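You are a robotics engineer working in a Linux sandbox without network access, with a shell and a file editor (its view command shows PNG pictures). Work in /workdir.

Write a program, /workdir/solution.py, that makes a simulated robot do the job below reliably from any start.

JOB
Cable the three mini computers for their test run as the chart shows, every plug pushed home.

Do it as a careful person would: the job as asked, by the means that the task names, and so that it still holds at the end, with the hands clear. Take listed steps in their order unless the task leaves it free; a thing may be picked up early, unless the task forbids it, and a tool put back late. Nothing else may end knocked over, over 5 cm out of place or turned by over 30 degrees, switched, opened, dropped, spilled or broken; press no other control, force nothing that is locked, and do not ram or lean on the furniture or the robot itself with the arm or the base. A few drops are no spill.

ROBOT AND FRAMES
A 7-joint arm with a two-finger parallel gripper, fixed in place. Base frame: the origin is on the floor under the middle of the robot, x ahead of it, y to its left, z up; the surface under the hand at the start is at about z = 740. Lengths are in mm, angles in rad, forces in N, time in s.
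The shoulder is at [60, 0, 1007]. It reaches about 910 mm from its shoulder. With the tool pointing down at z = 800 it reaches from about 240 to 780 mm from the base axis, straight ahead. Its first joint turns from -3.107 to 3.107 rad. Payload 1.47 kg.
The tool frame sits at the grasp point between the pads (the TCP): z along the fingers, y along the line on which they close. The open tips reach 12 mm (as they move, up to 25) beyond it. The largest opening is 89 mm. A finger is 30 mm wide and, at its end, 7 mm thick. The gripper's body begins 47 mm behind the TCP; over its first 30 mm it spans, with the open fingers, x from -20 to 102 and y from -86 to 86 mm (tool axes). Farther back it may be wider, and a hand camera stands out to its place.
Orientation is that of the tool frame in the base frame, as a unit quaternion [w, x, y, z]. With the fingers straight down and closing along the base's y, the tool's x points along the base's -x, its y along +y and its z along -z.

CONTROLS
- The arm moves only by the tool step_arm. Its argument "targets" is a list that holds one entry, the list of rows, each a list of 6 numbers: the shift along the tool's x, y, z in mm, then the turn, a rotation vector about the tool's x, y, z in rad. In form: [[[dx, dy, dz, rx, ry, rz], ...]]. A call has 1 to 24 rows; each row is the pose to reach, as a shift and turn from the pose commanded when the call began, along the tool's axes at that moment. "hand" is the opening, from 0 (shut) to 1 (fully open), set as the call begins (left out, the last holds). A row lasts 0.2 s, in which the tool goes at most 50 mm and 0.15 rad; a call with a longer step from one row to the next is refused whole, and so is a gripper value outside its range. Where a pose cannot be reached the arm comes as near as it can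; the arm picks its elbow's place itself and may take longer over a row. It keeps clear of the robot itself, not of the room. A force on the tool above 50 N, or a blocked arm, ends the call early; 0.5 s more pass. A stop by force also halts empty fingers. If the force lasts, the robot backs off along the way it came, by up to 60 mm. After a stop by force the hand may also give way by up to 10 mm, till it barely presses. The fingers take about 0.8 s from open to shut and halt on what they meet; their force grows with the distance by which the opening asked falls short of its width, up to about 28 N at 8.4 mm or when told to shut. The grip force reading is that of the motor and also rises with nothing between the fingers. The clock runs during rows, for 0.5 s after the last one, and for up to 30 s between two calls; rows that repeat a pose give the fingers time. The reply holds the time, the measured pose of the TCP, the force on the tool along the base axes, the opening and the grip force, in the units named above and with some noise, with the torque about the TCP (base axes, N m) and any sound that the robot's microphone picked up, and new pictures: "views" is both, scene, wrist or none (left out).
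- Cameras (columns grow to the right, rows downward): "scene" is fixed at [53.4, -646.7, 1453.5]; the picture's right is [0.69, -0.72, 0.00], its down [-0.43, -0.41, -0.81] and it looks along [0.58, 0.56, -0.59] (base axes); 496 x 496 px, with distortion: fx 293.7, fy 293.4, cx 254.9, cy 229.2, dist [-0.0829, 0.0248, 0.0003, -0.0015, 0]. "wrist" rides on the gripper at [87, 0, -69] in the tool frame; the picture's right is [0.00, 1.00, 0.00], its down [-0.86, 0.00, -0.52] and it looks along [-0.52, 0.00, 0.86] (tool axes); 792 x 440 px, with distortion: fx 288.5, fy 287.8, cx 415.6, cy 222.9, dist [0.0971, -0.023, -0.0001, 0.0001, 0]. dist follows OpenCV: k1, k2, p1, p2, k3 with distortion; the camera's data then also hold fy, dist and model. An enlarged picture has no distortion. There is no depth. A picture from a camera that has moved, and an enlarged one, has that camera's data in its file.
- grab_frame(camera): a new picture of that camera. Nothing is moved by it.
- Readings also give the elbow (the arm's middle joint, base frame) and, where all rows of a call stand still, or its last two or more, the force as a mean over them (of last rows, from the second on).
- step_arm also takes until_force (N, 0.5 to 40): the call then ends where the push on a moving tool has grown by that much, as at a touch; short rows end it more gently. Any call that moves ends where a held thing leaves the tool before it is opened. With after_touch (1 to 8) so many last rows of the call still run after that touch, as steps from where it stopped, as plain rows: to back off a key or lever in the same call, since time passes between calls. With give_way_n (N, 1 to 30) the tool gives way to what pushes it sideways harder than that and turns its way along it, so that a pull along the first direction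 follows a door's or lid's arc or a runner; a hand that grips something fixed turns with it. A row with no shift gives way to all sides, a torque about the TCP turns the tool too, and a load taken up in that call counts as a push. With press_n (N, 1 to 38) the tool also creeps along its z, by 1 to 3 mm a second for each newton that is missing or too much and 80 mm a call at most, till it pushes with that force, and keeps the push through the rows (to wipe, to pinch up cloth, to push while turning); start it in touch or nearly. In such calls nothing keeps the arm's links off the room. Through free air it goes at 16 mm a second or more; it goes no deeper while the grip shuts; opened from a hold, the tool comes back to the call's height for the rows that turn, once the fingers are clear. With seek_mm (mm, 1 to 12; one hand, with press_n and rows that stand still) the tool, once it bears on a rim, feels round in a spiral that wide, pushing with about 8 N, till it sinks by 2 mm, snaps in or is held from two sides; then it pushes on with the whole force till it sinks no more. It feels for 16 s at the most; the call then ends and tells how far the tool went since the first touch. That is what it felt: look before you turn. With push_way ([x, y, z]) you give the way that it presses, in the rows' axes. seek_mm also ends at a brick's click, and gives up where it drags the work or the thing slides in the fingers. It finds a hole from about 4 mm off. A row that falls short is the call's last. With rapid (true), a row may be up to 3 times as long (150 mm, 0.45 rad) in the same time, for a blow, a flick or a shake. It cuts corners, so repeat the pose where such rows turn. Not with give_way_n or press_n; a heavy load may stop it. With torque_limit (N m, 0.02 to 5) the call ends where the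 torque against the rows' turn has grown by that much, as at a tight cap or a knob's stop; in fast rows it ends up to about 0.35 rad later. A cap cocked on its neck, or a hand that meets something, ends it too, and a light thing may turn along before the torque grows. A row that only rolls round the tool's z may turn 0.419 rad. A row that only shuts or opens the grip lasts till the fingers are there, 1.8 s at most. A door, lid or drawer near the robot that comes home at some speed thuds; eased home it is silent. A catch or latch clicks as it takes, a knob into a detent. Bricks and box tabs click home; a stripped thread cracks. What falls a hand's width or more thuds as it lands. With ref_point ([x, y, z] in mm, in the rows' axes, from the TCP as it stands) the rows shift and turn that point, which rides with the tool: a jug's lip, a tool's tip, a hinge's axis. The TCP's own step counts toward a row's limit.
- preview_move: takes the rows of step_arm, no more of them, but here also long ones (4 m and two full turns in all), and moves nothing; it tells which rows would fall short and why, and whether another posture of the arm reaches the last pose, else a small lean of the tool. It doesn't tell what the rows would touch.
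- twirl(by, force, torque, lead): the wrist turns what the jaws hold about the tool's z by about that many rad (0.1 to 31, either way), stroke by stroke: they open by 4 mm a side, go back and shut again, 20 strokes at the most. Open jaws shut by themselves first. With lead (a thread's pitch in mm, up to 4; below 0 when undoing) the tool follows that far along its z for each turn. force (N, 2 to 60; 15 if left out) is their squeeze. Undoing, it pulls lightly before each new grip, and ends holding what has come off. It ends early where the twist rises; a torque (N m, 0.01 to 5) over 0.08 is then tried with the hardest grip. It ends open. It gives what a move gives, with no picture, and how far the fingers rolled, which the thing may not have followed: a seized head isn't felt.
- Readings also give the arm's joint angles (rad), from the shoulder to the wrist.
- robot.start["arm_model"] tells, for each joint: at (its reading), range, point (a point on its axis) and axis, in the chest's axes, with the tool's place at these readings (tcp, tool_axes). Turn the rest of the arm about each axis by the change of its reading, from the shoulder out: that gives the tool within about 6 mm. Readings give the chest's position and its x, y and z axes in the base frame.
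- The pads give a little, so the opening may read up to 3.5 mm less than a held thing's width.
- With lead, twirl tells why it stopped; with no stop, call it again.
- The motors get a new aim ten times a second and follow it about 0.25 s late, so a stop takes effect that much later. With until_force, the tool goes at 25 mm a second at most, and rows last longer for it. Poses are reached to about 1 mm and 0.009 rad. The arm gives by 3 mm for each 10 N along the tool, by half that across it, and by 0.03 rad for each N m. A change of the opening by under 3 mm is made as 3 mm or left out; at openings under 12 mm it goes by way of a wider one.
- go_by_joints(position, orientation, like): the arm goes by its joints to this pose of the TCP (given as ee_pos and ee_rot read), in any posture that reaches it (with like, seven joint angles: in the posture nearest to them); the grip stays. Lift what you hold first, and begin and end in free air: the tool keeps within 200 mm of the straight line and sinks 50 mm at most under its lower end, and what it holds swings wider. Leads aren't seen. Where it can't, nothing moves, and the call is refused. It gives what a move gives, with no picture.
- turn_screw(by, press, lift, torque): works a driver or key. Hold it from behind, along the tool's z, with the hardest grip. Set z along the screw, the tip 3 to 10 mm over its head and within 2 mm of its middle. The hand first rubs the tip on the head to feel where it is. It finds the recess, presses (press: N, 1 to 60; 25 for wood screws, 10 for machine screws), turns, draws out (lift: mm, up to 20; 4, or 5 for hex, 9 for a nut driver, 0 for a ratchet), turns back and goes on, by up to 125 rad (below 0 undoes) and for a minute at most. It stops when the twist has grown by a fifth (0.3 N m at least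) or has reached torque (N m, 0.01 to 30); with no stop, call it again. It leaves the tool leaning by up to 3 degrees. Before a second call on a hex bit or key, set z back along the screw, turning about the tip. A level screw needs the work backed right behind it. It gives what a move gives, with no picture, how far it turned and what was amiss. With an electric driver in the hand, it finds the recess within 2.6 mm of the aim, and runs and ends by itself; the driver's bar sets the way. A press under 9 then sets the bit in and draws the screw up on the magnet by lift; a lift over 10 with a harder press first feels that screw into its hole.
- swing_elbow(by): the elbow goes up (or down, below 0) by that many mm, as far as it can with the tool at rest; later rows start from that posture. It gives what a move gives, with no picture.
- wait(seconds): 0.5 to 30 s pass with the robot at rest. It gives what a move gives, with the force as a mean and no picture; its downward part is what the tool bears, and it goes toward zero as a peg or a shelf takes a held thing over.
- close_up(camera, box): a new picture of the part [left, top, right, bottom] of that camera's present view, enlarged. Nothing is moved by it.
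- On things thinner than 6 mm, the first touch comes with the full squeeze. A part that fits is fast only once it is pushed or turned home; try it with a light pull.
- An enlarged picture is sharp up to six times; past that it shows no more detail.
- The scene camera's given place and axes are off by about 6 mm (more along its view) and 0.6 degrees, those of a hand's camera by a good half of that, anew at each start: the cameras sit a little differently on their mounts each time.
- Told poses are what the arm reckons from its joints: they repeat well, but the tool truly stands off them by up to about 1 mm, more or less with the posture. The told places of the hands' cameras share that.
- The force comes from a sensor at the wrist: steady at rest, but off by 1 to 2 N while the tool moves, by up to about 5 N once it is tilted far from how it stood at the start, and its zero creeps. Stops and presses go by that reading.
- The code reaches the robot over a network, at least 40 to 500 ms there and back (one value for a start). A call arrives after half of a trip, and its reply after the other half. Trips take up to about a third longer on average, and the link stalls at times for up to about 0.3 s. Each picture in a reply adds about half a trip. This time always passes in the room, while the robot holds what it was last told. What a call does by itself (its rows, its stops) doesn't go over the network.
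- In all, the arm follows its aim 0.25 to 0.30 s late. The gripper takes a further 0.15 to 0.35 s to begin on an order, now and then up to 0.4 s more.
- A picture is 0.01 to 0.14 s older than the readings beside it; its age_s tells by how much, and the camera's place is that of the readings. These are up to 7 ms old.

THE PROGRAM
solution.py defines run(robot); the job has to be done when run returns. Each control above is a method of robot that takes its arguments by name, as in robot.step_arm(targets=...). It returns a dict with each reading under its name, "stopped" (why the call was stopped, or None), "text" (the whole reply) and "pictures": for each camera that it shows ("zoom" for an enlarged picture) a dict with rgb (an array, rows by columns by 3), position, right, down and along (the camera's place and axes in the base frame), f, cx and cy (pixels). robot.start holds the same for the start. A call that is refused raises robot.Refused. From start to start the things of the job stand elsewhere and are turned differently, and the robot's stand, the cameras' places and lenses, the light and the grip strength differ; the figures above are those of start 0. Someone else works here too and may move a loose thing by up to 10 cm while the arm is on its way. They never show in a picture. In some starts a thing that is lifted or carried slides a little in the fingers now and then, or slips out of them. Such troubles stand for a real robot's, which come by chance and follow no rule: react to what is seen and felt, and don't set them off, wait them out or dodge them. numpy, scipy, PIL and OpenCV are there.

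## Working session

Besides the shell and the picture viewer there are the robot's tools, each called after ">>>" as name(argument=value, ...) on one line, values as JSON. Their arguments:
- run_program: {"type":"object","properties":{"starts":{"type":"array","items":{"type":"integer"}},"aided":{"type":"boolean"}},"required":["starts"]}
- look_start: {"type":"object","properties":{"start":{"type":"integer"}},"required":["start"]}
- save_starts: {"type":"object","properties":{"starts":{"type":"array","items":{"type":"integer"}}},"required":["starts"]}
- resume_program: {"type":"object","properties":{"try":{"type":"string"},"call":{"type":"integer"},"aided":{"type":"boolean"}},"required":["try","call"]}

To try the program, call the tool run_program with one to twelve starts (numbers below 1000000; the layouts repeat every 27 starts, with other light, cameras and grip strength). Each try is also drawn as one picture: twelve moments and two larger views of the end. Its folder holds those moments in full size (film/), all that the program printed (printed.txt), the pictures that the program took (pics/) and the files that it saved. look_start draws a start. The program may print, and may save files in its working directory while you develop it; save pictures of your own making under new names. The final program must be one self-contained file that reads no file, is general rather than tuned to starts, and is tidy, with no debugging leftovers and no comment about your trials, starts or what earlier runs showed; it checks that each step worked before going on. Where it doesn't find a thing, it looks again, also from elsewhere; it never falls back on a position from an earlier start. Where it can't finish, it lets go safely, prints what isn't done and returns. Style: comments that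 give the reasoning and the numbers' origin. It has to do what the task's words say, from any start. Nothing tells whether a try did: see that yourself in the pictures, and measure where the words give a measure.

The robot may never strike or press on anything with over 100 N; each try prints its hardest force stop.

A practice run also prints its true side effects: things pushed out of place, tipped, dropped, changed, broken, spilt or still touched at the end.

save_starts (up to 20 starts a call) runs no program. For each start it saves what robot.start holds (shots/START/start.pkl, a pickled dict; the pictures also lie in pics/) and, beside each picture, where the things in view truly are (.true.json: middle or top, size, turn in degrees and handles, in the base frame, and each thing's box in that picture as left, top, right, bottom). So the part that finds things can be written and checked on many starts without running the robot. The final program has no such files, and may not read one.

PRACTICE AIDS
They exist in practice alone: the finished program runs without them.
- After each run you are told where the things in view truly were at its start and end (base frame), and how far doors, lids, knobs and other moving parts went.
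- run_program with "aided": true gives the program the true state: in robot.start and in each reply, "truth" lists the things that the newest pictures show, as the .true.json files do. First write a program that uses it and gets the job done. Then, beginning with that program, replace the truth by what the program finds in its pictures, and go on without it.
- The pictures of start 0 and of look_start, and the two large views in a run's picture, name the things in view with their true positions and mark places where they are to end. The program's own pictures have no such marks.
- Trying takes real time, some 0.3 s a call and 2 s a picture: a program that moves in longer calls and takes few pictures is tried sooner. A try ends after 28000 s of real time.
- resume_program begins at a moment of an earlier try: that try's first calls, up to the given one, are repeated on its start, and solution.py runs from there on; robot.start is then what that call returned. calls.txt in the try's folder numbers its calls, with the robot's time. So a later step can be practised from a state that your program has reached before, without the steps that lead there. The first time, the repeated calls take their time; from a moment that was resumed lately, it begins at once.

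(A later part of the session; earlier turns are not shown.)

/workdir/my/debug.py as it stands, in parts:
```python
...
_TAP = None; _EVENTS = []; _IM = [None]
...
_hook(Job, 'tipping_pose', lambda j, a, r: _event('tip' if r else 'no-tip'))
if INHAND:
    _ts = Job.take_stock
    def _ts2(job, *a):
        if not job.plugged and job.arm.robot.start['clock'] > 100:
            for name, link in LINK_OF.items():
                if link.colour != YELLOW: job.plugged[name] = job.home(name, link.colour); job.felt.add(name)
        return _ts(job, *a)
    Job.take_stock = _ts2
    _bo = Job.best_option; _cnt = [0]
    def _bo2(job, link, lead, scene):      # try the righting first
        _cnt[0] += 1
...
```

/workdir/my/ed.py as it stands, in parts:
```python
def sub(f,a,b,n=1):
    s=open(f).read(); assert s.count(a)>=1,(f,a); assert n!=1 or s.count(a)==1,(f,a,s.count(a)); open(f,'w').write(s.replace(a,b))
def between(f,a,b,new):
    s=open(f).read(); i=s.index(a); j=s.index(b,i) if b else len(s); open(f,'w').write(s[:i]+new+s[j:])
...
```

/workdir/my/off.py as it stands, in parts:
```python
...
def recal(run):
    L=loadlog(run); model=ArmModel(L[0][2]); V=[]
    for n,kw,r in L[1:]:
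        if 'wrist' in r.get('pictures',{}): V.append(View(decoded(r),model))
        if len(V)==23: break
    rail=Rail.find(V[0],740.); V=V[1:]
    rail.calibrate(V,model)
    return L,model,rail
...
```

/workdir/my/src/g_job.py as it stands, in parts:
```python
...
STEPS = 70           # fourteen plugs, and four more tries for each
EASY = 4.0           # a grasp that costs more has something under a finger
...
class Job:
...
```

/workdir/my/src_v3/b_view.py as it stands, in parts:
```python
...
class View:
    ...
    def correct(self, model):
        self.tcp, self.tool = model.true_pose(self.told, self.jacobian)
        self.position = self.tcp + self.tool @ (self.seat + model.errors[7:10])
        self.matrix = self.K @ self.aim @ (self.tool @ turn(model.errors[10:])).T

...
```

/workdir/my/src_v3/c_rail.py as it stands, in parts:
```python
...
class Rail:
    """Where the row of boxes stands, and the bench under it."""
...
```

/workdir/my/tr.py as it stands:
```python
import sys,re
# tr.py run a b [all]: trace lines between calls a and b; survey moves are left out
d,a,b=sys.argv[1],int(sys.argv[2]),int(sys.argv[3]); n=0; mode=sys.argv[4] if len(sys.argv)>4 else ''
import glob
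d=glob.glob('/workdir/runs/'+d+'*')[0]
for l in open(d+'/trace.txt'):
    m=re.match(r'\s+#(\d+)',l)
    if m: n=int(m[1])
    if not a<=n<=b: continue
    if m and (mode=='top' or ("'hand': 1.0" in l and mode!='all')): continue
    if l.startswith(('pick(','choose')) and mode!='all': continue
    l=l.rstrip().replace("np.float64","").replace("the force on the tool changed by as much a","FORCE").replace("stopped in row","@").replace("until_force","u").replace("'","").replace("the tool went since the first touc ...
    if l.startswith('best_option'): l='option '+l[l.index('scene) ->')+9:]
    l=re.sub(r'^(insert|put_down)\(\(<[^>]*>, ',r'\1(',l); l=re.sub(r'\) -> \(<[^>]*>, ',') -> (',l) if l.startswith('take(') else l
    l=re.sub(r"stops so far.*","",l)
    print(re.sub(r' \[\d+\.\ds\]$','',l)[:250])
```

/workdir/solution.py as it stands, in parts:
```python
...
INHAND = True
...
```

```bash
cd /workdir/my; sed -n 331,650p src/g_*
```

```text
        # The round nose of a power plug does not mind how it is rolled.
        return -1.6 < self.arm.opening - plug.kind.width < (4.2 if plug.kind is POWER else 1.6)

    def withdraw(self, opening):
        """Let go and rise clear."""
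        arm, clear = self.arm, self.rail.bench + TIP + HOVER
        arm.grip(max(opening, arm.opening + 5))
        if clear > arm.tcp[2] + 1 and not arm.move(np.r_[arm.tcp[0] - 6, arm.tcp[1], clear], guard=TOUCH):
            # Something hangs on a finger: more room lets it drop.
            arm.grip(min(arm.opening + 12, FULLY_OPEN))
            arm.move(np.r_[arm.tcp[0] - 8, arm.tcp[1], clear], guard=2 * TOUCH)
        arm.move(np.r_[arm.tcp[:2], clear + 30], opening=FULLY_OPEN)

    def hover(self, thing, grasp):
        tcp, tool = grasp.pose(thing, self.rail.bench)
        return self.arm.look(tcp + grasp.entry - HOVER * tool[:, 2] / -tool[2, 2], tool).label(self.rail)

    def close_on(self, thing, grasp):
        """From hovering over it, go down and shut the fingers.  False if something was in the way."""
        arm = self.arm
        tcp, tool = grasp.pose(thing, self.rail.bench)
        over = tcp - tool[:, 2] * (15 if grasp.entry.any() else 16)     # the tips just above a plug
        arm.grip(grasp.opening(thing))
        if not arm.move(over + grasp.entry, tool, guard=TOUCH):
            return False
        if not arm.settle(over, tool, TOUCH, min(0.6 * min(grasp.gaps), 1.3)):
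            return False
        arm.move(tcp, tool, stride=2, guard=4)      # the bench is hard: only 10 mm a second meet it gently
        # Resting on a cord the tips still have the upper half of a plug between them.
        if not arm.is_at(tcp, tool, 2.5 if grasp.shallow else 5.5):
            return False
        arm.grip(0)
        return True

    def take(self, thing, grasp):
        """Grasp it and bring it back under where the fingers came down."""
        arm = self.arm
        if self.close_on(thing, grasp) and self.holds(thing):
            centre = (thing.centre - arm.tcp) @ arm.tool * (1, 0, 1)
            held = Held(thing, centre, np.arcsin(arm.tool[:, 2] @ heading(thing.yaw)) - thing.pitch, grasp.flipped)
            if not grasp.entry.any() or (arm.move(arm.tcp + (0, 0, 6), guard=TOUCH)
                                         and arm.move(arm.tcp + grasp.entry, guard=TOUCH)):
                return held
        self.withdraw(grasp.opening(thing))
        return None

    def pick(self, option, scene, wary):
        """Lift the plug, if a last look shows it still there."""
        arm, plug = self.arm, option.plug
        arm.take_side(option.side)
        view = self.hover(plug, option.grasp)
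        if plug.likeness([view]) < (0.5 * plug.score - 0.1 if wary else -0.3):
            return None
        held = self.take(plug.fit(scene.views + [view], self.rail.bench), option.grasp)
        if held:
            arm.move(arm.tcp + (0, 0, self.rail.bench + CARRY - plug.centre[2]), guard=TOUCH)
        return held

    def tipping_pose(self, held, centre, sense):
        """Where to let go so that a plug on its side falls flat, or None."""
        # Rolled by 54 degrees it is past its balance and slides off the lower pad; 23 mm up, the hand clears the bench.
        for roll, yaw in itertools.product((0.95 * sense, -0.95 * sense), (held.plug.yaw, 0.0)):
            tcp, tool = pose_for(held, np.r_[centre[:2], self.rail.bench + 23], yaw, roll)
            clear = tool[0, 2] > -0.15 and (depth_in_hand((self.fixed() - tcp) @ tool, 25) < -8).all()
            if clear and self.arm.posture(tcp, tool, 0 if held.flipped else self.arm.side) is not None:
                return tcp, tool
        return None

    def put_down(self, held, centre, sense=1):
        """Lay the plug flat on the bench there, or where the cord lets it go."""
        arm, plug = self.arm, held.plug
        on_side = plug.kind is not POWER and abs(arm.opening - plug.kind.height) < 1.2
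        tipping = on_side and self.tipping_pose(held, centre, sense)
        tcp, tool = tipping or pose_for(held, np.r_[centre[:2], self.rail.bench + plug.half[2] + 2], plug.yaw)
        if arm.opening > CORD_RADIUS:
            arm.move(np.r_[tcp[:2], max(arm.tcp[2], tcp[2] + 60)], tool, guard=TOUCH)
            arm.move(np.r_[arm.tcp[:2], tcp[2] + 14], guard=4)
            arm.move(np.r_[arm.tcp[:2], tcp[2]], stride=1.5, guard=4)
        plug.centre = np.r_[(arm.tcp + arm.tool @ held.centre)[:2], self.rail.bench + plug.half[2]]
        if tipping:
            arm.grip(plug.kind.height + 9)
            arm.move(arm.tcp - arm.tool[:, 2] * 35, stride=5, guard=TOUCH)
            arm.move(arm.tcp + (0, 0, 70), tool_frame(plug.yaw, held.tilt, flipped=held.flipped), guard=TOUCH)
        self.withdraw(2 * plug.half[1] + 10)

    def feed(self, way, rest, limit):
        """Push on, each time 9 N harder than the plug resists, up to the limit.  True once it has snapped home."""
        arm = self.arm
        for _ in range(14):
            force = (rest - arm.force) @ way
            if "snap" in arm.heard or force > limit or arm.opening < 3:
                break
            if not arm.push(way * min(force + 9, limit + 4), rest):
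                break
        return "snap" in arm.heard

    def push_home(self, way, rest):
        """The snap comes a millimetre before the plug is flush, so one more push follows it."""
        arm = self.arm
        if self.feed(way, rest, 36.5):       # plugs take up to about 35 N
            arm.push(way * np.clip((rest - arm.force) @ way + 8, 20, 36), rest)
        return "snap" in arm.heard

    def is_caught(self, rest):
        """Is the nose in a socket?  Then the hand cannot step aside."""
        arm = self.arm
        aside = arm.tool[:, 1] * 7
        arm.push(aside, rest)
        caught = (rest - arm.force) @ unit(aside) > 3.5
        arm.ease(rest)
        return caught

    def enter(self, mouth, tool, way, rest):
        """Bring the nose into the socket; mouth is the TCP's place when it meets the face."""
        arm = self.arm
        arm.move(mouth + way * 8, tool, stride=1.5, guard=3.5)
        touch = (arm.tcp - mouth) @ way
        # A nose that has found its socket slides on under a light push; on the rim it stands.
        if self.feed(way, rest, 13) or (arm.tcp - mouth) @ way > max(touch, 0) + 3 or self.is_caught(rest):
            return True
        arm.move(mouth + way * (touch - 1.5), tool, stride=2)
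        arm.stay(9, press_n=12, push_way=(way @ arm.tool).tolist(), seek_mm=7)
        return "snap" in arm.heard or self.is_caught(rest)

    def insert(self, held, name):
        """Carry the plug to the socket and push it in.  False: it is still in the hand, or lost."""
        arm, home = self.arm, self.home(name, held.plug.colour)
        tcp, tool = pose_for(held, home.centre + AXIS, home.yaw)
        way = home.axes[:, 0]
        mouth = tcp - way * home.kind.nose
        front = mouth - way * 10      # room for a plug that has slid forward in the fingers
        above = front + (0, 0, CARRY - SOCKET_HEIGHT)
        if not (self.holds_squarely(home) and arm.move(above, tool, guard=TOUCH) and self.holds_squarely(home)):
            return False
        if arm.move(front, tool, guard=TOUCH) and arm.settle(front, tool, TOUCH, 0.7) and self.holds_squarely(home):
            rest = arm.force
            arm.heard.discard("snap")
            inside = self.enter(mouth, tool, way, rest)
            snapped = inside and self.push_home(way, rest)
            arm.ease(rest)
            if (snapped or (inside and self.is_caught(rest))
                    or not arm.move(arm.tcp - way * ((arm.tcp - front) @ way), stride=2, guard=6)):
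                self.seat(home, held.plug)
                if not snapped:       # it is in the socket, but the grip could not take it home
                    self.doubtful.add(name)
                return True
        arm.move(above, guard=TOUCH)
        return False

    def press_again(self, name):
        """Push a seated plug from behind, with the fingers astride its boot.  How far they get tells if it is home."""
        arm, plug = self.arm, self.plugged[name]
        side = max((arm.side, -arm.side), key=lambda side: len(self.tilts([plug], side)))
        tilt = min(self.tilts([plug], side), default=TILTS[-1])
        way, tool = plug.axes[:, 0], tool_frame(plug.yaw, tilt)
        # The fingertips' front corners meet the body's rear face a little under its axis.
        flush = plug.centre + AXIS - (0, 0, 3) - way * BODY / 2 - tool @ (-FINGER, 0, TIP)
        behind = flush - way * (plug.kind.nose + 3)
        arm.take_side(side, anew=True)
        arm.move(behind + (0, 0, 50), tool, opening=28)
        if arm.move(behind, tool, stride=10, guard=TOUCH) and arm.settle(behind, tool, TOUCH, 0.7):
            arm.grip(9)       # the boot is 8.5 mm thick, the narrowest body 12
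            rest = arm.force
            arm.heard.discard("snap")
            met = not arm.move(flush + way * 5, tool, stride=1.5, guard=3.5)
            snapped = met and self.push_home(way, rest)
            arm.ease(rest)
            # The pads let the fingers get 1 to 3 mm past the rear face of a plug that is home.
            if not snapped and not (met and (arm.tcp - flush) @ way > -1):
                self.unplug(plug, tilt)
                return
            self.felt.add(name)
        self.withdraw(20)

    def unplug(self, plug, tilt):
        """A plug that won't go home is drawn out and laid down, to start afresh."""
        arm, link, way = self.arm, LINK_OF[plug.socket], plug.axes[:, 0]
        if link not in self.open_links():
            ends = self.plugged[link.left], self.plugged[link.right]
            self.leads.append(Lead(link.colour, ends, np.array([end.tail for end in ends])))
        del self.plugged[plug.socket]
        plug.socket = None
        self.tried[link].append("press")
        tcp, tool = Grasp(6.5, (4, 4), tilt).pose(plug, self.rail.bench)
        arm.grip(plug.kind.width + 8)
        arm.move(tcp, tool, stride=3, guard=TOUCH)
        arm.grip(0)
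        held = Held(plug, (plug.centre - arm.tcp) @ arm.tool, tilt, False)
        if arm.move(arm.tcp - way * 30, stride=3, guard=35):
            self.put_down(held, plug.centre - way * 70)
        else:
            self.withdraw(plug.kind.width + 8)

    def pull_out(self, lead, plug, scene):
        """Draw a plug that the fingers can't get at into the open, by its own cord."""
        arm = self.arm
        path = lead.path[::1 if plug is lead.ends[0] else -1]
        if len(path) < 3:
            path = plug.tail - np.outer(np.arange(0, 45, 5), plug.axes[:, 0])
        path = ndimage.uniform_filter1d(path, 3, axis=0, mode="nearest")
        options = []
        for k in range(4, min(len(path) - 3, 34), 3):
            along = path[k - 3] - path[k + 3]
            cord = Plug(plug.colour, path[k], frame(np.arctan2(along[1], along[0])))
            cord.half = np.array([FINGER, CORD_RADIUS, CORD_RADIUS])
            for side in (arm.side, -arm.side, 0):
                tilts = self.tilts([cord], side)
                if tilts:
                    grasp = plan_grasp(cord, scene, self.fixed(), (0,), tilts[:1], not side)
                    options.append((grasp.cost + 0.1 * k + 5 * grasp.shallow, cord, grasp, side))
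                    break
        if not options:
            return False
        _, cord, grasp, side = min(options, key=lambda option: option[0])
        if grasp.cost > 2 * EASY:
            return False
        steps = np.concatenate([r * heading(cord.yaw + np.pi + np.linspace(-1.2, 1.2, 9)) for r in (40, 60, 80, 105)])
        step = self.free_spot(lead, plug, scene, steps)
        arm.take_side(side)
        self.hover(cord, grasp)
        if self.take(cord, grasp):
            start = arm.tcp
            arm.move(start + (0, 0, 8), guard=TOUCH)
            arm.move(arm.tcp + step, guard=TOUCH)
            plug.centre = plug.centre + (arm.tcp - start) * (1, 1, 0)
            self.withdraw(16)
        return True

    def recover(self, link, scene):
        """A plug that can't be made out is still on its cord: follow that from the other end, and pull."""
        known = [self.plugged[name] for name in link[1:] if name in self.plugged]
        for start in (known or self.loose_plugs(scene, link.colour))[:1]:
            path = scene.trace(start, [None])[0][1]
            along = path[-1] - path[max(len(path) - 4, 0)]
            lost = Plug(link.colour, path[-1] + unit(along) * (BODY / 2 + BOOT), frame(np.arctan2(along[1], along[0])))
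            self.pull_out(Lead(link.colour, (start, lost), path), lost, scene)

    def advance(self, link, lead):
        """One step toward this link: plug an end in, or make that possible.  Returns what it did."""
        tried = self.tried[link]
        scene, lead = self.survey(link, lead)
        if lead is None:
            self.postponed.add(link)
            scene = self.survey_all()
            if tried.count("search") % 3 == 1:
                self.inspect()
            elif tried.count("search") % 3 == 2:
                self.recover(link, scene)
            return "search"
        option = self.best_option(link, lead, scene)
        hard = option is None or option.grasp.cost > EASY
        begun = any(plug.socket for plug in lead.ends)
        if hard and not begun and link not in self.postponed and len(self.open_links()) > 1:
            self.postponed.add(link)      # taking the others away may free it
            return "wait"
        # A plug that is hard to get at is pulled into the open; but what has not helped twice gives way to the other.
        if tried[-2:] == ["pick"] * 2 or (hard and tried[-2:] != ["pull"] * 2):
            plug = option.plug if option else next(plug for plug in lead.ends if not plug.socket)
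            if self.pull_out(lead, plug, scene):
                return "pull"
        if option is None or option.grasp.cost > 5 * EASY:
            return "wait"
        plug, origin = option.plug, option.plug.centre.copy()
        held = self.pick(option, scene, wary="pick" not in tried)
        if held and self.insert(held, option.socket):
            self.withdraw(plug.kind.width + 8)
            return "plug"
        if held:
            steps = lattice(*[np.arange(-120, 121, 20)] * 2, (0,)).reshape(-1, 3)
            self.put_down(held, origin + self.free_spot(lead, plug, scene, steps), (-1) ** tried.count("pick"))
        return "pick"

    def work(self, steps):
        """Go on till all plugs are in and have been seen or felt to be home."""
        inspected = False
        for _ in range(steps):
            if self.doubtful:
                self.press_again(self.doubtful.pop())
            elif "pop" in self.arm.heard:
                self.arm.heard.discard("pop")
                self.felt.clear()
                self.inspect()
            elif not self.open_links():
                if inspected:
                    return
                self.inspect()
                inspected = True
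            else:
                inspected = False
                link, lead = self.choose()
                if link is None:
                    self.survey_all()
                    continue
                self.tried[link].append(self.advance(link, lead))
                if self.tried[link][-1] == "plug":
                    self.tried[link].clear()
                    self.postponed.clear()
                elif len(self.tried[link]) % 4 == 0:     # it may be after the wrong thing
                    self.survey_all()


def run(robot):
    job = Job(robot)
    try:
        if job.prepare():
            job.work(STEPS)
    except robot.Refused as refusal:
        print(f"Stopped, because a move was refused: {refusal}")
        job.arm.grip(min(job.arm.opening + 10, FULLY_OPEN))
    job.arm.move(np.r_[job.arm.tcp[:2], 950])
    job.arm.move(np.array([380.0, job.arm.tcp[1] / 2, 1000.0]))
    for link in job.open_links():
        print(f"Not done: {link.left} to {link.right}")
    for name in job.doubtful:
        print(f"Not sure to be home: the plug in {name}")
```

```bash
cd /workdir/my; cat > t11.py <<'E'
from off import *
L,model,rail=recal('014_start50')
print(repr(model.errors.round(6).tolist())); print(repr(rail.state.round(5).tolist()), rail.bench)
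E
python t11.py; cat build.sh; cat ed.py; ls /workdir/runs/015_start50 /workdir/runs/015_start50/film
```

```text
[2.4e-05, 0.001244, 0.000988, -0.001339, -0.000128, 0.000558, 0.000145, 2.504403, 0.349332, 2.734845, -0.00218, -0.001275, 0.000665]
[679.77162, 59.51256, 787.05592, -0.00151, 2e-05, -0.24194, -0.18396, 0.03677, 0.07419, 0.17139, 0.09184] 740.0559157094374
#!/bin/bash
# build.sh [dev]: concatenates the sources into solution.py
cd /workdir/my
python3 - "$@" <<'P'
import glob,sys
s='\n\n'.join(open(f).read().rstrip('\n')+'\n' for f in sorted(glob.glob('src/*.py')))
if len(sys.argv)>1: s+='\nINHAND = %s\n'%('inhand' in sys.argv)+open('debug.py').read()
open('/workdir/solution.py','w').write(s); print(len(s.splitlines()),'lines')
P
def sub(f,a,b,n=1):
    s=open(f).read(); assert s.count(a)>=1,(f,a); assert n!=1 or s.count(a)==1,(f,a,s.count(a)); open(f,'w').write(s.replace(a,b))
def between(f,a,b,new):
    s=open(f).read(); i=s.index(a); j=s.index(b,i) if b else len(s); open(f,'w').write(s[:i]+new+s[j:])
A,B,R,D,E,F,G=['/workdir/my/src/%s.py'%n for n in 'a_head b_view c_rail d_scene e_arm f_grasp g_job'.split()]
/workdir/runs/015_start50:
calls.txt
film
film.png
log.pkl
pics
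printed.txt
solution.py
trace.txt

/workdir/runs/015_start50/film:
00_0s.png
01_42s.png
02_84s.png
03_140s.png
04_197s.png
05_280s.png
06_387s.png
07_538s.png
08_703s.png
09_867s.png
10_1015s.png
11_1159s.png
```

```bash
cd /workdir/my; python - <<'E'
from ed import *
sub('debug.py',"if INHAND:\n","""if INHAND:
    _cal = Rail.calibrate
    def _cal2(rail, views, model):
        if _TAP.start['clock'] < 100: return _cal(rail, views, model)
        model.errors = np.array([2.4e-05, 0.001244, 0.000988, -0.001339, -0.000128, 0.000558, 0.000145, 2.504403, 0.349332, 2.734845, -0.00218, -0.001275, 0.000665])
        rail.state = np.array([679.77162, 59.51256, 787.05592, -0.00151, 2e-05, -0.24194, -0.18396, 0.03677, 0.07419, 0.17139, 0.09184]); rail.bench = 740.056
        for v in views: v.correct(model)
        return True
    Rail.calibrate = _cal2
""")
E
./build.sh dev inhand
```

```text
1675 lines
```

>>> resume_program(try="014_start50", call=472)

```text
start 50: the program ran to its end; ended at 1347 s after 144 calls; force stops 0; side effects: none; picture: runs/016_start50/film.png
truly, at the start (base frame, mm): yellow video lead middle [451.0, 334.0, 744.0]; yellow video plug middle [562.0, 407.0, 746.0], turned -64.0 degrees; yellow video plug middle [572.0, 366.0, 746.0], turned -63.0 degrees; red network lead middle [432.0, 263.0, 745.0]; red network plug middle [547.0, 276.0, 746.0], turned -96.0 degrees; red network plug middle [555.0, 237.0, 746.0], turned -93.0 degrees; green network lead middle [488.0, 143.0, 743.0]; green network plug middle [603.0, 168.0, 746.0], turned -80.0 degrees; green network plug middle [611.0, 127.0, 746.0], turned -80.0 degrees; blue network lead middle [432.0, 32.0, 743.0]; blue network plug middle [529.0, 104.0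, 746.0], turned -64.0 degrees; blue network plug middle [548.0, 66.0, 746.0], turned -63.0 degrees; black power lead middle [417.0, -55.0, 743.0]; black power plug middle [525.0, -3.0, 746.0], turned -75.0 degrees; black power plug middle [536.0, -44.0, 746.0], turned -75.0 degrees; black power lead middle [401.0, -150.0, 743.0]
truly, at the end (base frame, mm): yellow video lead middle [590.0, 242.0, 780.0]; yellow video plug middle [665.0, 58.0, 788.0], turned -90.0 degrees; red network lead middle [553.0, 285.0, 766.0]; red network plug middle [666.0, 348.0, 788.0], turned -89.0 degrees; red network plug middle [667.0, 221.0, 788.0], turned -91.0 degrees; green network lead middle [564.0, 208.0, 765.0]; green network plug middle [667.0, 312.0, 788.0], turned -89.0 degrees; green network plug middle [667.0, 95.0, 788.0], turned -91.0 degrees; blue network lead middle [586.0, 122.0, 773.0]; blue network plug middle [667.0, 276.0, 788.0], turned -89.0 degrees; blue network plug middle [667.0, -32.0, 788.0], turned -91.0 degrees; black power lead middle [586.0, -7.0, 774.0]; black power plug middle [665.0, 149.0, 788.0], turned -89.0 degrees; black power plug middle [665.0, -163.0, 788.0], turned -91.0 degrees; black power lead middle [586.0, -86.0, 837.0]; black power plug middle [665.0, 21.0, 788.0], turned -88.0 degrees
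calls 144 clock 1347.1 pull_out@45 pull_out@64 END snaps=2@136 black:A6,A783,C5
```

```bash
cd /workdir/my; grep -v '^      #' ../runs/016_start50/trace.txt | cut -c1-330; python tr.py 016_start50 30 136 all | grep '#' | cut -c1-170 | sed -n 1,120p
```

```text
take_stock(12 views, (2, 3, 4, 5, 6)) -> (scene, (Lead(<yellow [519.1 369.3 750.6] y65 p0 r-0 s0.86 SIDE> <yellow [540.4 349.8 748. ] y26 p-5 r1 s0.84 > n86))) [3.8s]
prepare() -> True [5.3s]
choose() -> (MONITOR VIDEO-GREEN VIDEO, Lead(<yellow [519.1 369.3 750.6] y65 p0 r-0 s0.86 SIDE> <yellow [540.4 349.8 748. ] y26 p-5 r1 s0.84 > n86)) [0.0s]
take_stock(6 views, (2), 359.55) -> (scene, (Lead(<yellow [519.  369.3 750.6] y64 p-0 r0 s0.88 SIDE> <yellow [541.5 349.6 746.1] y27 p-0 r-0 s0.85 > n87))) [3.4s]
best_option(MONITOR VIDEO-GREEN VIDEO, Lead(<yellow [519.  369.3 750.6] y64 p-0 r0 s0.88 > <yellow [541.5 349.6 746.1] y27 p-0 r-0 s0.85 > n87), scene) -> (9.44, <yellow [519.  369.3 750.6] y64 p-0 r0 s0.88 >, MONITOR VIDEO, 0, <grasp c10.1 b6 (6, 2) t0.32 shallowFLIP e[25. 25.]>) [0.1s]
free_spot(Lead(<yellow [519.  369.3 750.6] y64 p-0 r0 s0.88 SIDE> <yellow [541.5 349.6 746.1] y27 p-0 r-0 s0.85 > n87), <yellow [519.  369.3 750.6] y64 p-0 r0 s0.88 SIDE>, scene, array) -> [-51.9  30.2   0. ] [0.0s]
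take(<yellow [439.5 262.  747.6] y39 p0 r0 s0.00 >, <grasp c0.2 b0 (5, 5) t0.08  e[0. 0.]>) -> (<yellow [439.5 262.  747.6] y39 p0 r0 s0.00 >, [ 0.1  0.  19.7], 0.08, False) [0.0s]
pull_out(Lead(<yellow [467.4 399.1 750.6] y64 p-0 r0 s0.88 SIDE> <yellow [541.5 349.6 746.1] y27 p-0 r-0 s0.85 > n87), <yellow [467.4 399.1 750.6] y64 p-0 r0 s0.88 SIDE>, scene) -> True [0.3s]
choose() -> (MONITOR VIDEO-GREEN VIDEO, Lead(<yellow [467.4 399.1 750.6] y64 p-0 r0 s0.88 SIDE> <yellow [541.5 349.6 746.1] y27 p-0 r-0 s0.85 > n87)) [0.0s]
take_stock(6 views, (2), 374.36) -> (scene, (Lead(<yellow [526.  321.4 750.6] y13 p0 r0 s0.71 SIDE> <yellow [530.  304.9 750.6] y10 p0 r-0 s0.80 SIDE> n2))) [2.9s]
best_option(MONITOR VIDEO-GREEN VIDEO, Lead(<yellow [526.  321.4 750.6] y13 p0 r0 s0.71 > <yellow [530.  304.9 750.6] y10 p0 r-0 s0.80 > n2), scene) -> (9.06, <yellow [530.  304.9 750.6] y10 p0 r-0 s0.80 >, GREEN VIDEO, -1, <grasp c8.7 b21 (2, 6) t0.40 shallow e[ -0. -12.]>) [0.1s]
free_spot(Lead(<yellow [526.  321.4 750.6] y13 p0 r0 s0.71 SIDE> <yellow [530.  304.9 750.6] y10 p0 r-0 s0.80 SIDE> n2), <yellow [530.  304.9 750.6] y10 p0 r-0 s0.80 SIDE>, scene, array) -> [-41.3  68.5   0. ] [0.0s]
take(<yellow [484.7 297.1 750.6] y10 p0 r0 s0.00 >, <grasp c3.2 b0 (2, 6) t0.08 shallow e[0. 0.]>) -> (<yellow [484.7 297.1 750.6] y10 p0 r0 s0.00 >, [-0.4  0.  24.8], 0.08, False) [0.0s]
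pull_out(Lead(<yellow [526.  321.4 750.6] y13 p0 r0 s0.71 SIDE> <yellow [488.2 372.9 750.6] y10 p0 r-0 s0.80 SIDE> n2), <yellow [488.2 372.9 750.6] y10 p0 r-0 s0.80 SIDE>, scene) -> True [0.2s]
choose() -> (MONITOR VIDEO-GREEN VIDEO, Lead(<yellow [526.  321.4 750.6] y13 p0 r0 s0.71 SIDE> <yellow [488.2 372.9 750.6] y10 p0 r-0 s0.80 SIDE> n2)) [0.0s]
take_stock(6 views, (2), 347.14) -> (scene, (Lead(<yellow [490.4 373.3 746.1] y12 p0 r-0 s0.94 > <yellow [522.4 312.9 746.1] y5 p0 r0 s0.84 > n86))) [2.0s]
best_option(MONITOR VIDEO-GREEN VIDEO, Lead(<yellow [490.4 373.3 746.1] y12 p0 r-0 s0.94 > <yellow [522.4 312.9 746.1] y5 p0 r0 s0.84 > n86), scene) -> (2.90, <yellow [490.4 373.3 746.1] y12 p0 r-0 s0.94 >, MONITOR VIDEO, -1, <grasp c2.0 b6 (5, 5) t0.24  e[-17.  17.]>) [0.1s]
take(<yellow [490.4 373.4 746.1] y13 p0 r-0 s0.94 >, <grasp c2.0 b6 (5, 5) t0.24  e[-17.  17.]>) -> (<yellow [490.4 373.4 746.1] y13 p0 r-0 s0.94 >, [-5.5 -0.  24.9], 0.24, False) [0.0s]
pick((2.90, <yellow [490.4 373.4 746.1] y13 p0 r-0 s0.94 >, MONITOR VIDEO, -1, <grasp c2.0 b6 (5, 5) t0.24  e[-17.  17.]>), scene) -> (<yellow [490.4 373.4 746.1] y13 p0 r-0 s0.94 >, [-5.5 -0.  24.9], 0.24, False) [0.3s]
enter([646.  426.5 811.2], [[-1.  -0.   0.2]
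 [-0.   1.   0. ]
 [-0.2  0.  -1. ]], [1. 0. 0.], [-0.5 -1.4 -0.6]) -> True [0.0s]
push_home([1. 0. 0.], [-0.5 -1.4 -0.6]) -> True [0.0s]
insert((<yellow [490.4 373.4 746.1] y13 p0 r-0 s0.94 >, [-5.5 -0.  24.9], 0.24, False), MONITOR VIDEO) -> True [0.1s]
choose() -> (MONITOR VIDEO-GREEN VIDEO, Lead(<yellow [665.2 426.5 787.1] y0 p0 r0 s0.90 MONITOR VIDEO> <yellow [522.4 312.9 746.1] y5 p0 r0 s0.84 > n86)) [0.0s]
take_stock(6 views, (2), 312.85) -> (scene, (Lead(<yellow [665.2 426.5 787.1] y0 p0 r0 s0.90 MONITOR VIDEO> <yellow [549.4 293.1 746.1] y-59 p-0 r-0 s0.93 > n87))) [4.5s]
best_option(MONITOR VIDEO-GREEN VIDEO, Lead(<yellow [665.2 426.5 787.1] y0 p0 r0 s0.90 MONITOR VIDEO> <yellow [549.4 293.1 746.1] y-59 p-0 r-0 s0.93 > n87), scene) -> (3.61, <yellow [549.4 293.1 746.1] y-59 p-0 r-0 s0.93 >, GREEN VIDEO, -1, <grasp c2.3 b6 (5, 5) t0.08  e[-50.   0.]>) [0.1s]
take(<yellow [549.3 293.2 746.1] y-59 p-0 r-0 s0.94 >, <grasp c2.3 b6 (5, 5) t0.08  e[-50.   0.]>) -> (<yellow [549.3 293.2 746.1] y-59 p-0 r-0 s0.94 >, [-7.  -0.  21.5], 0.08, False) [0.0s]
pick((3.61, <yellow [549.3 293.2 746.1] y-59 p-0 r-0 s0.94 >, GREEN VIDEO, -1, <grasp c2.3 b6 (5, 5) t0.08  e[-50.   0.]>), scene) -> (<yellow [549.3 293.2 746.1] y-59 p-0 r-0 s0.94 >, [-7.  -0.  21.5], 0.08, False) [0.3s]
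enter([649.1  59.5 809.2], [[-1.  -0.   0.1]
 [-0.   1.   0. ]
 [-0.1  0.  -1. ]], [1. 0. 0.], [-0.9 -0.5 -0.9]) -> True [0.0s]
push_home([1. 0. 0.], [-0.9 -0.5 -0.9]) -> True [0.0s]
insert((<yellow [549.3 293.2 746.1] y-59 p-0 r-0 s0.94 >, [-7.  -0.  21.5], 0.08, False), GREEN VIDEO) -> True [0.1s]
inspect() -> None [1.3s]
doubtful set()
#30 1093s {hand: 1.0} [558.4, 414.7, 888.7] F [-1.1, -0.3, -0.1] op 88.7 j 0.372 -2.302   
#31 1095s {hand: 1.0} [447.4, 479.4, 902.2] F [-1.5, -0.4, -0.1] op 88.7 j 0.463 -2.152   
#32 1096s {hand: 1.0} [436.3, 409.6, 921.4] F [-1.3, 0.0, -0.4] op 88.7 j 0.26 -2.236   
#33 1098s {hand: 1.0} [411.0, 249.4, 921.8] F [-1.1, -0.3, -0.1] op 88.7 j -0.089 -2.601   
#34 1100s {hand: 1.0} [467.4, 343.9, 878.5] F [-1.1, -0.4, -0.3] op 88.7 j 0.124 -2.361   
#35 1102s {hand: 1.0} [536.6, 263.6, 879.4] F [-1.2, -0.1, -0.1] op 88.7 j 0.009 -2.529   
#36 1108s {hand: 1.0} [432.9, 256.5, 846.8] F [-0.6, -0.9, 0.1] op 88.7 j -0.443 -3.051   
#37 1110s {hand: (0.16)} [432.9, 256.6, 846.8] F [-0.7, -0.8, 0.3] op 13.9 j -0.442 -3.051   
#38 1114s {u: 5.0} [437.6, 260.2, 782.8] F [-1.0, -0.6, -0.3] op 13.9 j -0.25 -2.831   
#39 1116s {u: 4} [438.7, 260.0, 767.1] F [-0.6, -0.5, 0.1] op 13.9 j -0.206 -2.787   
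#40 1118s {hand: 0.0} [438.6, 260.0, 767.1] F [-0.7, -1.1, 0.0] op 3.7 j -0.206 -2.787   
#41 1118s {u: 5.0} [438.4, 259.8, 774.2] F [-0.8, -1.0, -0.3] op 3.7 j -0.227 -2.806   
#42 1122s {u: 5.0} [387.0, 289.8, 774.6] F [1.0, -0.7, 0.1] op 3.7 j -0.159 -2.679   
#43 1123s {hand: 0.18} [386.0, 290.0, 774.5] F [0.0, -1.0, 0.1] op 16.1 j -0.157 -2.677   
#44 1126s {u: 5.0} [380.6, 289.8, 844.4] F [-0.6, -0.6, 0.2] op 15.5 j -0.405 -3.007   
#45 1128s {hand: 1.0} [380.7, 289.8, 874.6] F [-0.7, -0.7, -0.2] op 88.7 j -1.112 -2.899   
#46 1128s {} [380.6, 290.0, 899.4] F [-1.0, -0.8, 0.1] op 88.7 j -1.18 -2.827   
#47 1130s {hand: 1.0} [379.4, 148.9, 999.2] F [-0.8, -0.9, -0.4] op 88.7 j -1.658 -2.864   
#48 1134s go_b {} [379.9, 80.5, 999.7] F [-0.3, -0.8, -0.1] op 88.7 j 0.147 -2.934   
#49 1136s {hand: 1.0} [556.6, 318.5, 880.9] F [-0.7, -0.1, -0.4] op 88.7 j 0.353 -2.576   
#50 1138s {hand: 1.0} [421.5, 249.5, 902.0] F [-0.7, -0.1, -0.3] op 88.7 j 0.25 -2.635   
#51 1140s {hand: 1.0} [436.9, 324.2, 921.5] F [-0.8, -0.4, -0.4] op 88.7 j 0.333 -2.489   
#52 1142s {hand: 1.0} [411.9, 479.3, 921.5] F [-1.0, -0.5, -0.3] op 88.7 j 0.611 -2.21   
#53 1144s {hand: 1.0} [442.4, 388.7, 879.5] F [-0.6, 0.0, -0.2] op 88.7 j 0.44 -2.377   
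#54 1146s {hand: 1.0} [511.9, 468.7, 879.8] F [-1.2, -0.2, -0.3] op 88.7 j 0.599 -2.323   
#55 1151s {hand: 1.0} [476.6, 292.7, 856.2] F [-0.4, -0.7, -0.4] op 88.7 j 0.346 -2.574   
#56 1153s {hand: (0.14)} [476.7, 292.8, 856.2] F [-0.5, -1.1, 0.0] op 12.1 j 0.346 -2.574   
#57 1156s {u: 5.0} [482.1, 294.7, 791.1] F [-0.4, -0.8, 0.2] op 12.1 j 0.36 -2.525   
#58 1159s {u: 4} [483.2, 294.5, 775.5] F [-0.2, -1.0, 0.3] op 12.1 j 0.367 -2.512   
#59 1160s {hand: 0.0} [482.9, 294.1, 775.4] F [-0.3, -0.8, -0.1] op 3.7 j 0.368 -2.505   
#60 1161s {u: 5.0} [483.2, 294.1, 783.9] F [-0.4, -0.7, 0.0] op 3.7 j 0.363 -2.512   
#61 1165s {u: 5.0} [441.2, 362.1, 783.5] F [-0.5, -1.0, -0.2] op 3.7 j 0.497 -2.33   
#62 1166s {hand: 0.18} [441.5, 362.0, 783.6] F [-0.6, -0.7, -0.4] op 15.5 j 0.497 -2.33   
#63 1169s {u: 5.0} [435.8, 362.6, 844.9] F [-0.7, -1.1, 0.0] op 15.5 j 0.463 -2.377   
#64 1170s {hand: 1.0} [435.6, 362.6, 875.4] F [-0.4, -0.7, 0.0] op 88.3 j 0.45 -2.402   
#65 1172s {hand: 1.0} [559.7, 401.6, 880.4] F [-0.9, -0.1, -0.5] op 88.3 j 0.49 -2.45   
#66 1174s {hand: 1.0} [424.5, 471.6, 901.5] F [-1.1, -0.3, -0.3] op 88.3 j 0.593 -2.238   
#67 1176s {hand: 1.0} [436.6, 396.8, 921.8] F [-0.8, 0.0, -0.4] op 88.3 j 0.454 -2.354   
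#68 1178s {hand: 1.0} [411.0, 236.7, 922.2] F [-1.1, 0.0, -0.5] op 88.3 j 0.227 -2.656   
#69 1180s {hand: 1.0} [444.7, 331.8, 880.0] F [-1.0, -0.2, -0.2] op 88.3 j 0.387 -2.491   
#70 1182s {hand: 1.0} [514.0, 250.9, 879.7] F [-0.9, 0.2, -0.4] op 88.3 j 0.258 -2.663   
#71 1186s {hand: 1.0} [443.3, 382.5, 849.0] F [-0.3, -1.1, 0.0] op 88.3 j 0.553 -2.241   
#72 1188s {hand: (0.35)} [443.2, 382.6, 849.0] F [-0.5, -1.3, 0.0] op 30.7 j 0.553 -2.241   
#73 1192s {u: 5.0} [458.4, 386.3, 783.2] F [-0.7, -1.4, 0.0] op 30.7 j 0.583 -2.162   
#74 1193s {u: 5.0} [475.4, 369.2, 782.9] F [-0.3, -1.3, -0.2] op 30.7 j 0.534 -2.217   
#75 1195s {u: 4} [479.7, 370.8, 769.2] F [-0.7, -1.2, -0.2] op 30.7 j 0.571 -2.218   
#76 1197s {hand: 0.0} [479.5, 370.8, 769.2] F [-0.5, -1.2, -0.2] op 21.1 j 0.567 -2.227   
#77 1198s {u: 5.0} [479.5, 370.7, 774.5] F [-0.5, -1.2, -0.4] op 21.1 j 0.56 -2.234   
#78 1199s {u: 5.0} [462.4, 387.6, 774.2] F [-0.3, -1.7, -0.4] op 21.1 j 0.606 -2.178   
#79 1203s {u: 5.0} [462.6, 387.3, 853.4] F [-0.4, -1.4, -0.5] op 21.1 j 0.539 -2.288   
#80 1211s {u: 5.0} [636.5, 425.3, 850.5] F [-0.7, -1.2, -0.1] op 21.1 j 0.557 -2.279   
#81 1213s {u: 5.0} [635.6, 425.5, 810.8] F [-0.6, -1.4, -0.3] op 21.1 j 0.559 -2.255   
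#82 1214s {u: 5.0} [635.5, 425.5, 811.9] F [-0.7, -1.1, -0.5] op 21.1 j 0.56 -2.267   
#83 1214s {u: 5.0} [636.9, 426.1, 811.5] F [-0.5, -1.4, -0.6] op 21.1 j 0.557 -2.267   
#84 1217s {u: 3.5} [645.1, 426.2, 811.1] F [-0.8, -1.1, -0.5] op 21.1 j 0.553 -2.283  @ 8: FORCE 
#85 1218s {} [647.4, 425.2, 811.4] F [-5.7, -0.2, -1.7] op 20.8 j 0.55 -2.293   
#86 1220s {} [649.2, 424.9, 811.7] F [-10.9, -0.1, -1.6] op 20.8 j 0.546 -2.306   
#87 1221s {} [650.4, 424.9, 811.9] F [-14.5, 0.2, -1.2] op 20.8 j 0.543 -2.316   
#88 1222s {} [654.6, 424.6, 811.9] F [-12.9, 3.8, -4.9] op 20.8 j 0.538 -2.332   heard: snap 
#89 1223s {} [654.7, 424.9, 812.0] F [-21.6, -1.4, 0.7] op 20.8 j 0.543 -2.327   
#90 1226s {} [654.4, 425.2, 811.1] F [-3.6, -2.9, -0.4] op 20.8 j 0.552 -2.293   
#91 1227s {} [654.3, 425.1, 811.0] F [2.2, -1.0, -1.5] op 20.8 j 0.552 -2.29   
#92 1228s {hand: 0.33} [652.6, 425.9, 811.2] F [-0.3, -1.1, -0.6] op 28.8 j 0.55 -2.293   
#93 1230s {u: 5.0} [646.8, 426.1, 844.7] F [-0.5, -0.7, -0.5] op 28.8 j 0.546 -2.297   
#94 1231s {hand: 1.0} [646.6, 426.5, 874.5] F [-0.3, -1.2, -0.5] op 88.3 j 0.548 -2.314   
#95 1233s {hand: 1.0} [574.5, 257.1, 880.1] F [-1.0, -0.1, -0.9] op 88.3 j 0.18 -2.632   
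#96 1236s {hand: 1.0} [439.5, 187.7, 902.1] F [-0.7, -0.1, -0.7] op 88.3 j 0.028 -2.749   
#97 1237s {hand: 1.0} [436.5, 262.1, 921.5] F [-1.3, -0.2, -0.5] op 88.3 j 0.12 -2.585   
#98 1239s {hand: 1.0} [411.0, 422.3, 922.2] F [-0.8, -0.2, -0.3] op 88.3 j 0.414 -2.258   
#99 1241s {hand: 1.0} [460.0, 327.6, 880.6] F [-0.9, 0.1, -0.5] op 88.3 j 0.244 -2.457   
#100 1243s {hand: 1.0} [529.9, 407.4, 880.2] F [-0.9, 0.1, -0.6] op 88.3 j 0.421 -2.379   
#101 1251s {hand: 1.0} [491.7, 305.2, 846.5] F [-0.5, -0.4, -0.3] op 88.3 j 0.463 -1.339   
#102 1252s {hand: (0.35)} [491.8, 305.2, 846.5] F [-0.7, -0.4, -0.6] op 31.3 j 0.463 -1.339   
#103 1256s {u: 5.0} [494.4, 300.8, 782.2] F [-0.7, -0.6, -0.5] op 31.3 j 0.497 -1.321   
#104 1258s {u: 5.0} [544.8, 299.8, 782.1] F [-0.7, -0.8, -0.6] op 31.3 j 0.461 -1.384   
#105 1260s {u: 4} [545.1, 300.1, 767.0] F [-0.4, -0.8, -0.8] op 31.3 j 0.463 -1.377   
#106 1262s {hand: 0.0} [545.2, 300.2, 767.2] F [-0.4, -0.5, -0.4] op 20.8 j 0.463 -1.377   
#107 1263s {u: 5.0} [545.0, 299.6, 772.4] F [-0.5, -0.5, -0.7] op 20.8 j 0.461 -1.379   
#108 1266s {u: 5.0} [497.7, 300.1, 774.7] F [3.5, 0.0, 0.0] op 20.8 j 0.489 -1.309   
#109 1269s {u: 5.0} [499.5, 299.8, 848.1] F [3.0, -0.9, -2.1] op 20.8 j 0.463 -1.356  @ 2: FORCE 
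#110 1281s {u: 5.0} [636.6, 59.0, 846.4] F [-0.4, -0.5, -0.9] op 21.1 j -0.113 -2.937   
#111 1283s {u: 5.0} [637.5, 58.6, 808.8] F [-0.7, -0.5, -0.6] op 21.1 j -0.106 -2.918   
#112 1284s {u: 5.0} [638.1, 59.3, 809.3] F [-0.5, -0.6, -0.7] op 21.1 j -0.098 -2.909   
#113 1285s {u: 5.0} [638.2, 59.4, 809.3] F [-0.9, -0.7, -0.7] op 21.1 j -0.098 -2.909   
#114 1286s {u: 5.0} [639.0, 59.1, 809.3] F [-0.9, -0.5, -0.9] op 21.1 j -0.103 -2.911   
#115 1288s {u: 3.5} [648.5, 58.8, 809.1] F [-1.3, -0.9, -1.4] op 20.8 j -0.101 -2.916  @ 9: FORCE 
#116 1290s {} [649.8, 58.4, 809.6] F [-6.5, -0.4, -1.6] op 20.8 j -0.101 -2.922   
#117 1291s {} [651.6, 58.2, 809.8] F [-10.1, -0.1, -2.9] op 20.8 j -0.101 -2.925   
#118 1292s {} [652.5, 58.2, 809.9] F [-14.3, -0.4, -1.1] op 20.8 j -0.099 -2.927   
#119 1293s {} [656.7, 58.2, 810.0] F [-12.1, 0.5, -5.3] op 20.8 j -0.099 -2.927   heard: snap 
#120 1295s {} [656.8, 58.3, 810.1] F [-20.0, -0.8, -0.7] op 20.8 j -0.098 -2.925   
#121 1296s {} [656.5, 58.3, 809.3] F [-5.5, -1.3, -0.4] op 20.8 j -0.099 -2.92   
#122 1297s {} [656.4, 58.3, 809.1] F [-1.8, -0.9, -1.3] op 20.8 j -0.101 -2.918   
#123 1299s {hand: 0.33} [656.7, 57.8, 809.6] F [-1.0, -0.8, -0.5] op 28.8 j -0.101 -2.92   
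#124 1301s {u: 5.0} [650.0, 57.9, 844.8] F [-0.9, -0.8, -0.7] op 28.8 j -0.117 -2.93   
#125 1302s {hand: 1.0} [649.5, 57.8, 874.8] F [-0.9, -0.6, -0.5] op 88.7 j -0.129 -2.944   
#126 1305s {hand: 1.0} [704.9, 408.8, 933.1] F [-0.5, -1.2, -0.4] op 88.7 j 0.522 -2.381   
#127 1307s {hand: 1.0} [698.3, 324.3, 918.1] F [-0.4, -0.7, -0.5] op 88.7 j 0.333 -2.498   
#128 1309s {hand: 1.0} [690.1, 234.0, 903.7] F [-0.7, -0.6, -0.8] op 88.7 j 0.183 -2.667   
#129 1311s {hand: 1.0} [690.1, 148.8, 903.2] F [-0.5, -0.6, -0.6] op 88.7 j 0.024 -2.794   
#130 1312s {} [690.1, 148.7, 903.2] F [-0.7, -0.5, -0.6] op 88.7 j 0.024 -2.794   
#131 1314s {hand: 1.0} [379.4, 148.6, 999.7] F [-0.7, -0.6, -0.6] op 88.7 j 0.033 -2.85   
#132 1322s go_b {} [380.0, -80.2, 999.8] F [-0.6, -0.4, -0.4] op 88.7 j -0.152 2.932   
#133 1324s {hand: 1.0} [690.1, -201.3, 904.1] F [-0.8, -0.9, -0.6] op 88.7 j -0.227 2.782   
#134 1326s {hand: 1.0} [689.7, -113.7, 904.7] F [-0.7, -0.6, -0.5] op 88.7 j -0.098 2.883   
#135 1328s {hand: 1.0} [688.1, -11.6, 904.5] F [-0.6, -0.8, -0.6] op 88.7 j 0.042 2.93   
#136 1330s {hand: 1.0} [685.8, 84.7, 903.6] F [-0.6, -0.8, -0.6] op 88.7 j 0.133 2.981   
```

View /workdir/runs/016_start50/film.png

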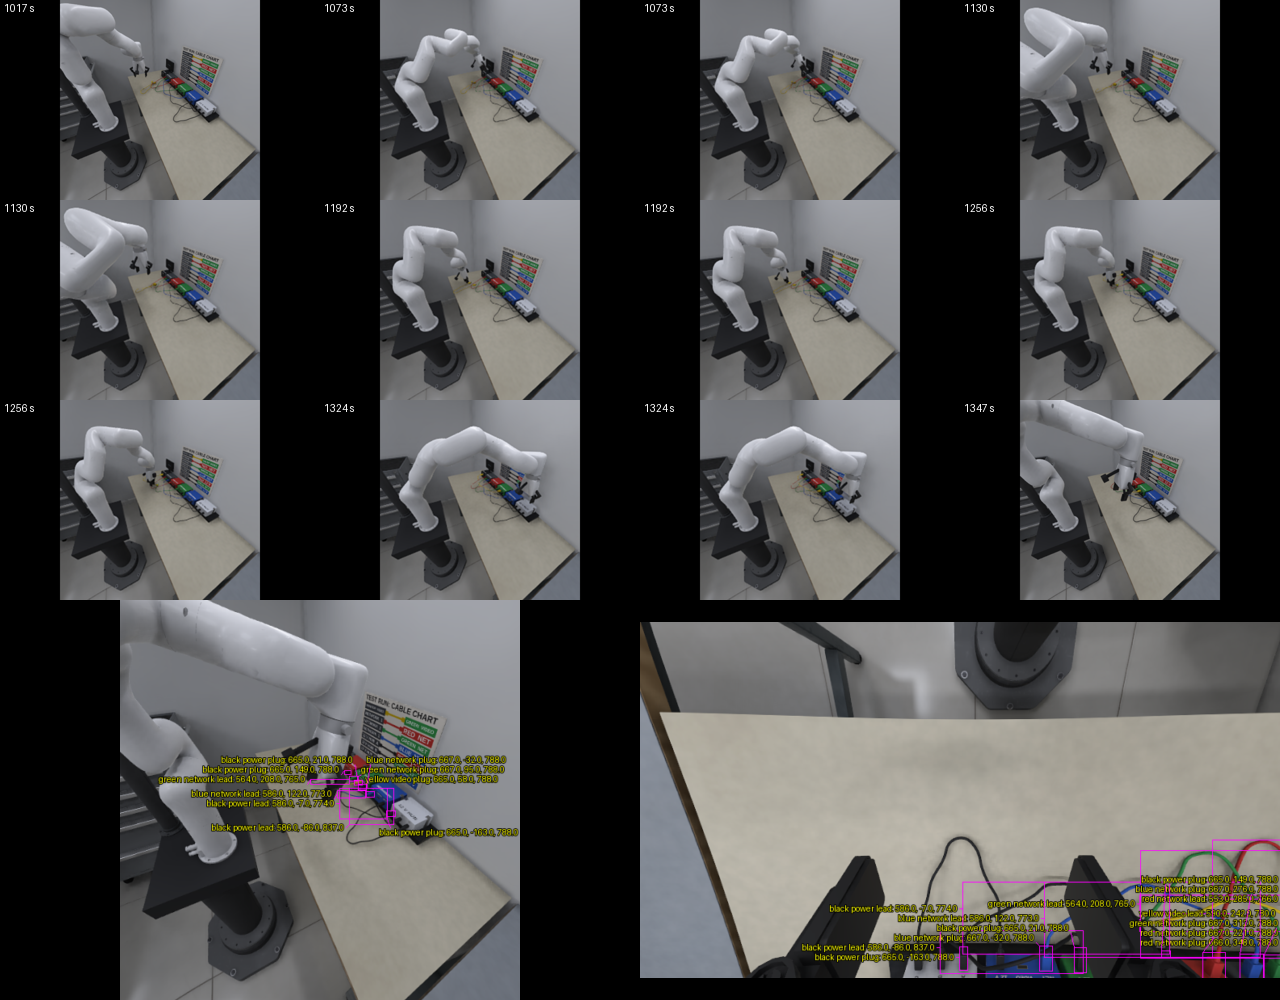

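```bash
cd /workdir/my; python - <<'E'
from ed import *
between('debug.py',"    _bo = Job.best_option;","    STEPS = 12","""    EASY = 12.0
""")
E
./build.sh dev inhand
```

```text
1667 lines
```

>>> resume_program(try="014_start50", call=472)

```text
start 50: the program ran to its end; ended at 1780 s after 310 calls; force stops 0; side effects: none; picture: runs/017_start50/film.png
truly, at the start (base frame, mm): yellow video lead middle [451.0, 334.0, 744.0]; yellow video plug middle [562.0, 407.0, 746.0], turned -64.0 degrees; yellow video plug middle [572.0, 366.0, 746.0], turned -63.0 degrees; red network lead middle [432.0, 263.0, 745.0]; red network plug middle [547.0, 276.0, 746.0], turned -96.0 degrees; red network plug middle [555.0, 237.0, 746.0], turned -93.0 degrees; green network lead middle [488.0, 143.0, 743.0]; green network plug middle [603.0, 168.0, 746.0], turned -80.0 degrees; green network plug middle [611.0, 127.0, 746.0], turned -80.0 degrees; blue network lead middle [432.0, 32.0, 743.0]; blue network plug middle [529.0, 104.0, 746.0], turned -64.0 degrees; blue network plug middle [548.0, 66.0, 746.0], turned -63.0 degrees; black power lead middle [417.0, -55.0, 743.0]; black power plug middle [525.0, -3.0, 746.0], turned -75.0 degrees; black power plug middle [536.0, -44.0, 746.0], turned -75.0 degrees; black power lead middle [401.0, -150.0, 743.0]
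truly, at the end (base frame, mm): yellow video lead middle [510.0, 438.0, 754.0]; yellow video plug middle [483.0, 288.0, 752.0], turned -174.0 degrees; red network lead middle [554.0, 296.0, 768.0]; red network plug middle [666.0, 348.0, 788.0], turned -88.0 degrees; red network plug middle [667.0, 222.0, 788.0], turned -92.0 degrees; green network lead middle [564.0, 209.0, 766.0]; green network plug middle [667.0, 312.0, 788.0], turned -89.0 degrees; green network plug middle [667.0, 95.0, 788.0], turned -91.0 degrees; blue network lead middle [585.0, 122.0, 774.0]; blue network plug middle [667.0, 276.0, 788.0], turned -89.0 degrees; blue network plug middle [667.0, -32.0, 788.0], turned -91.0 degrees; black power lead middle [586.0, -7.0, 775.0]; black power plug middle [665.0, 149.0, 788.0], turned -89.0 degrees; black power plug middle [665.0, -163.0, 788.0], turned -91.0 degrees; black power lead middle [587.0, -86.0, 837.0]; black power plug middle [665.0, 21.0, 788.0], turned -87.0 degrees
Not done: MONITOR VIDEO to GREEN VIDEO
calls 310 clock 1780.2 take-fail@43 pick-fail@43 take-fail@61 flip@61 pick-fail@61 pull_out@83 take-fail@104 flip@104 pick-fail@104 survey_all@122 take-fail@142 flip@142 pick-fail@142 pull_out@164 take-fail@181 pick-fail@181 take-fail@198 pick-fail@198 survey_all@213 pull_out@238 take-fail@281 pick-fail@281 take-fail@299 pick-fail@299 END snaps=1@299 black:A5,A964,C5
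```

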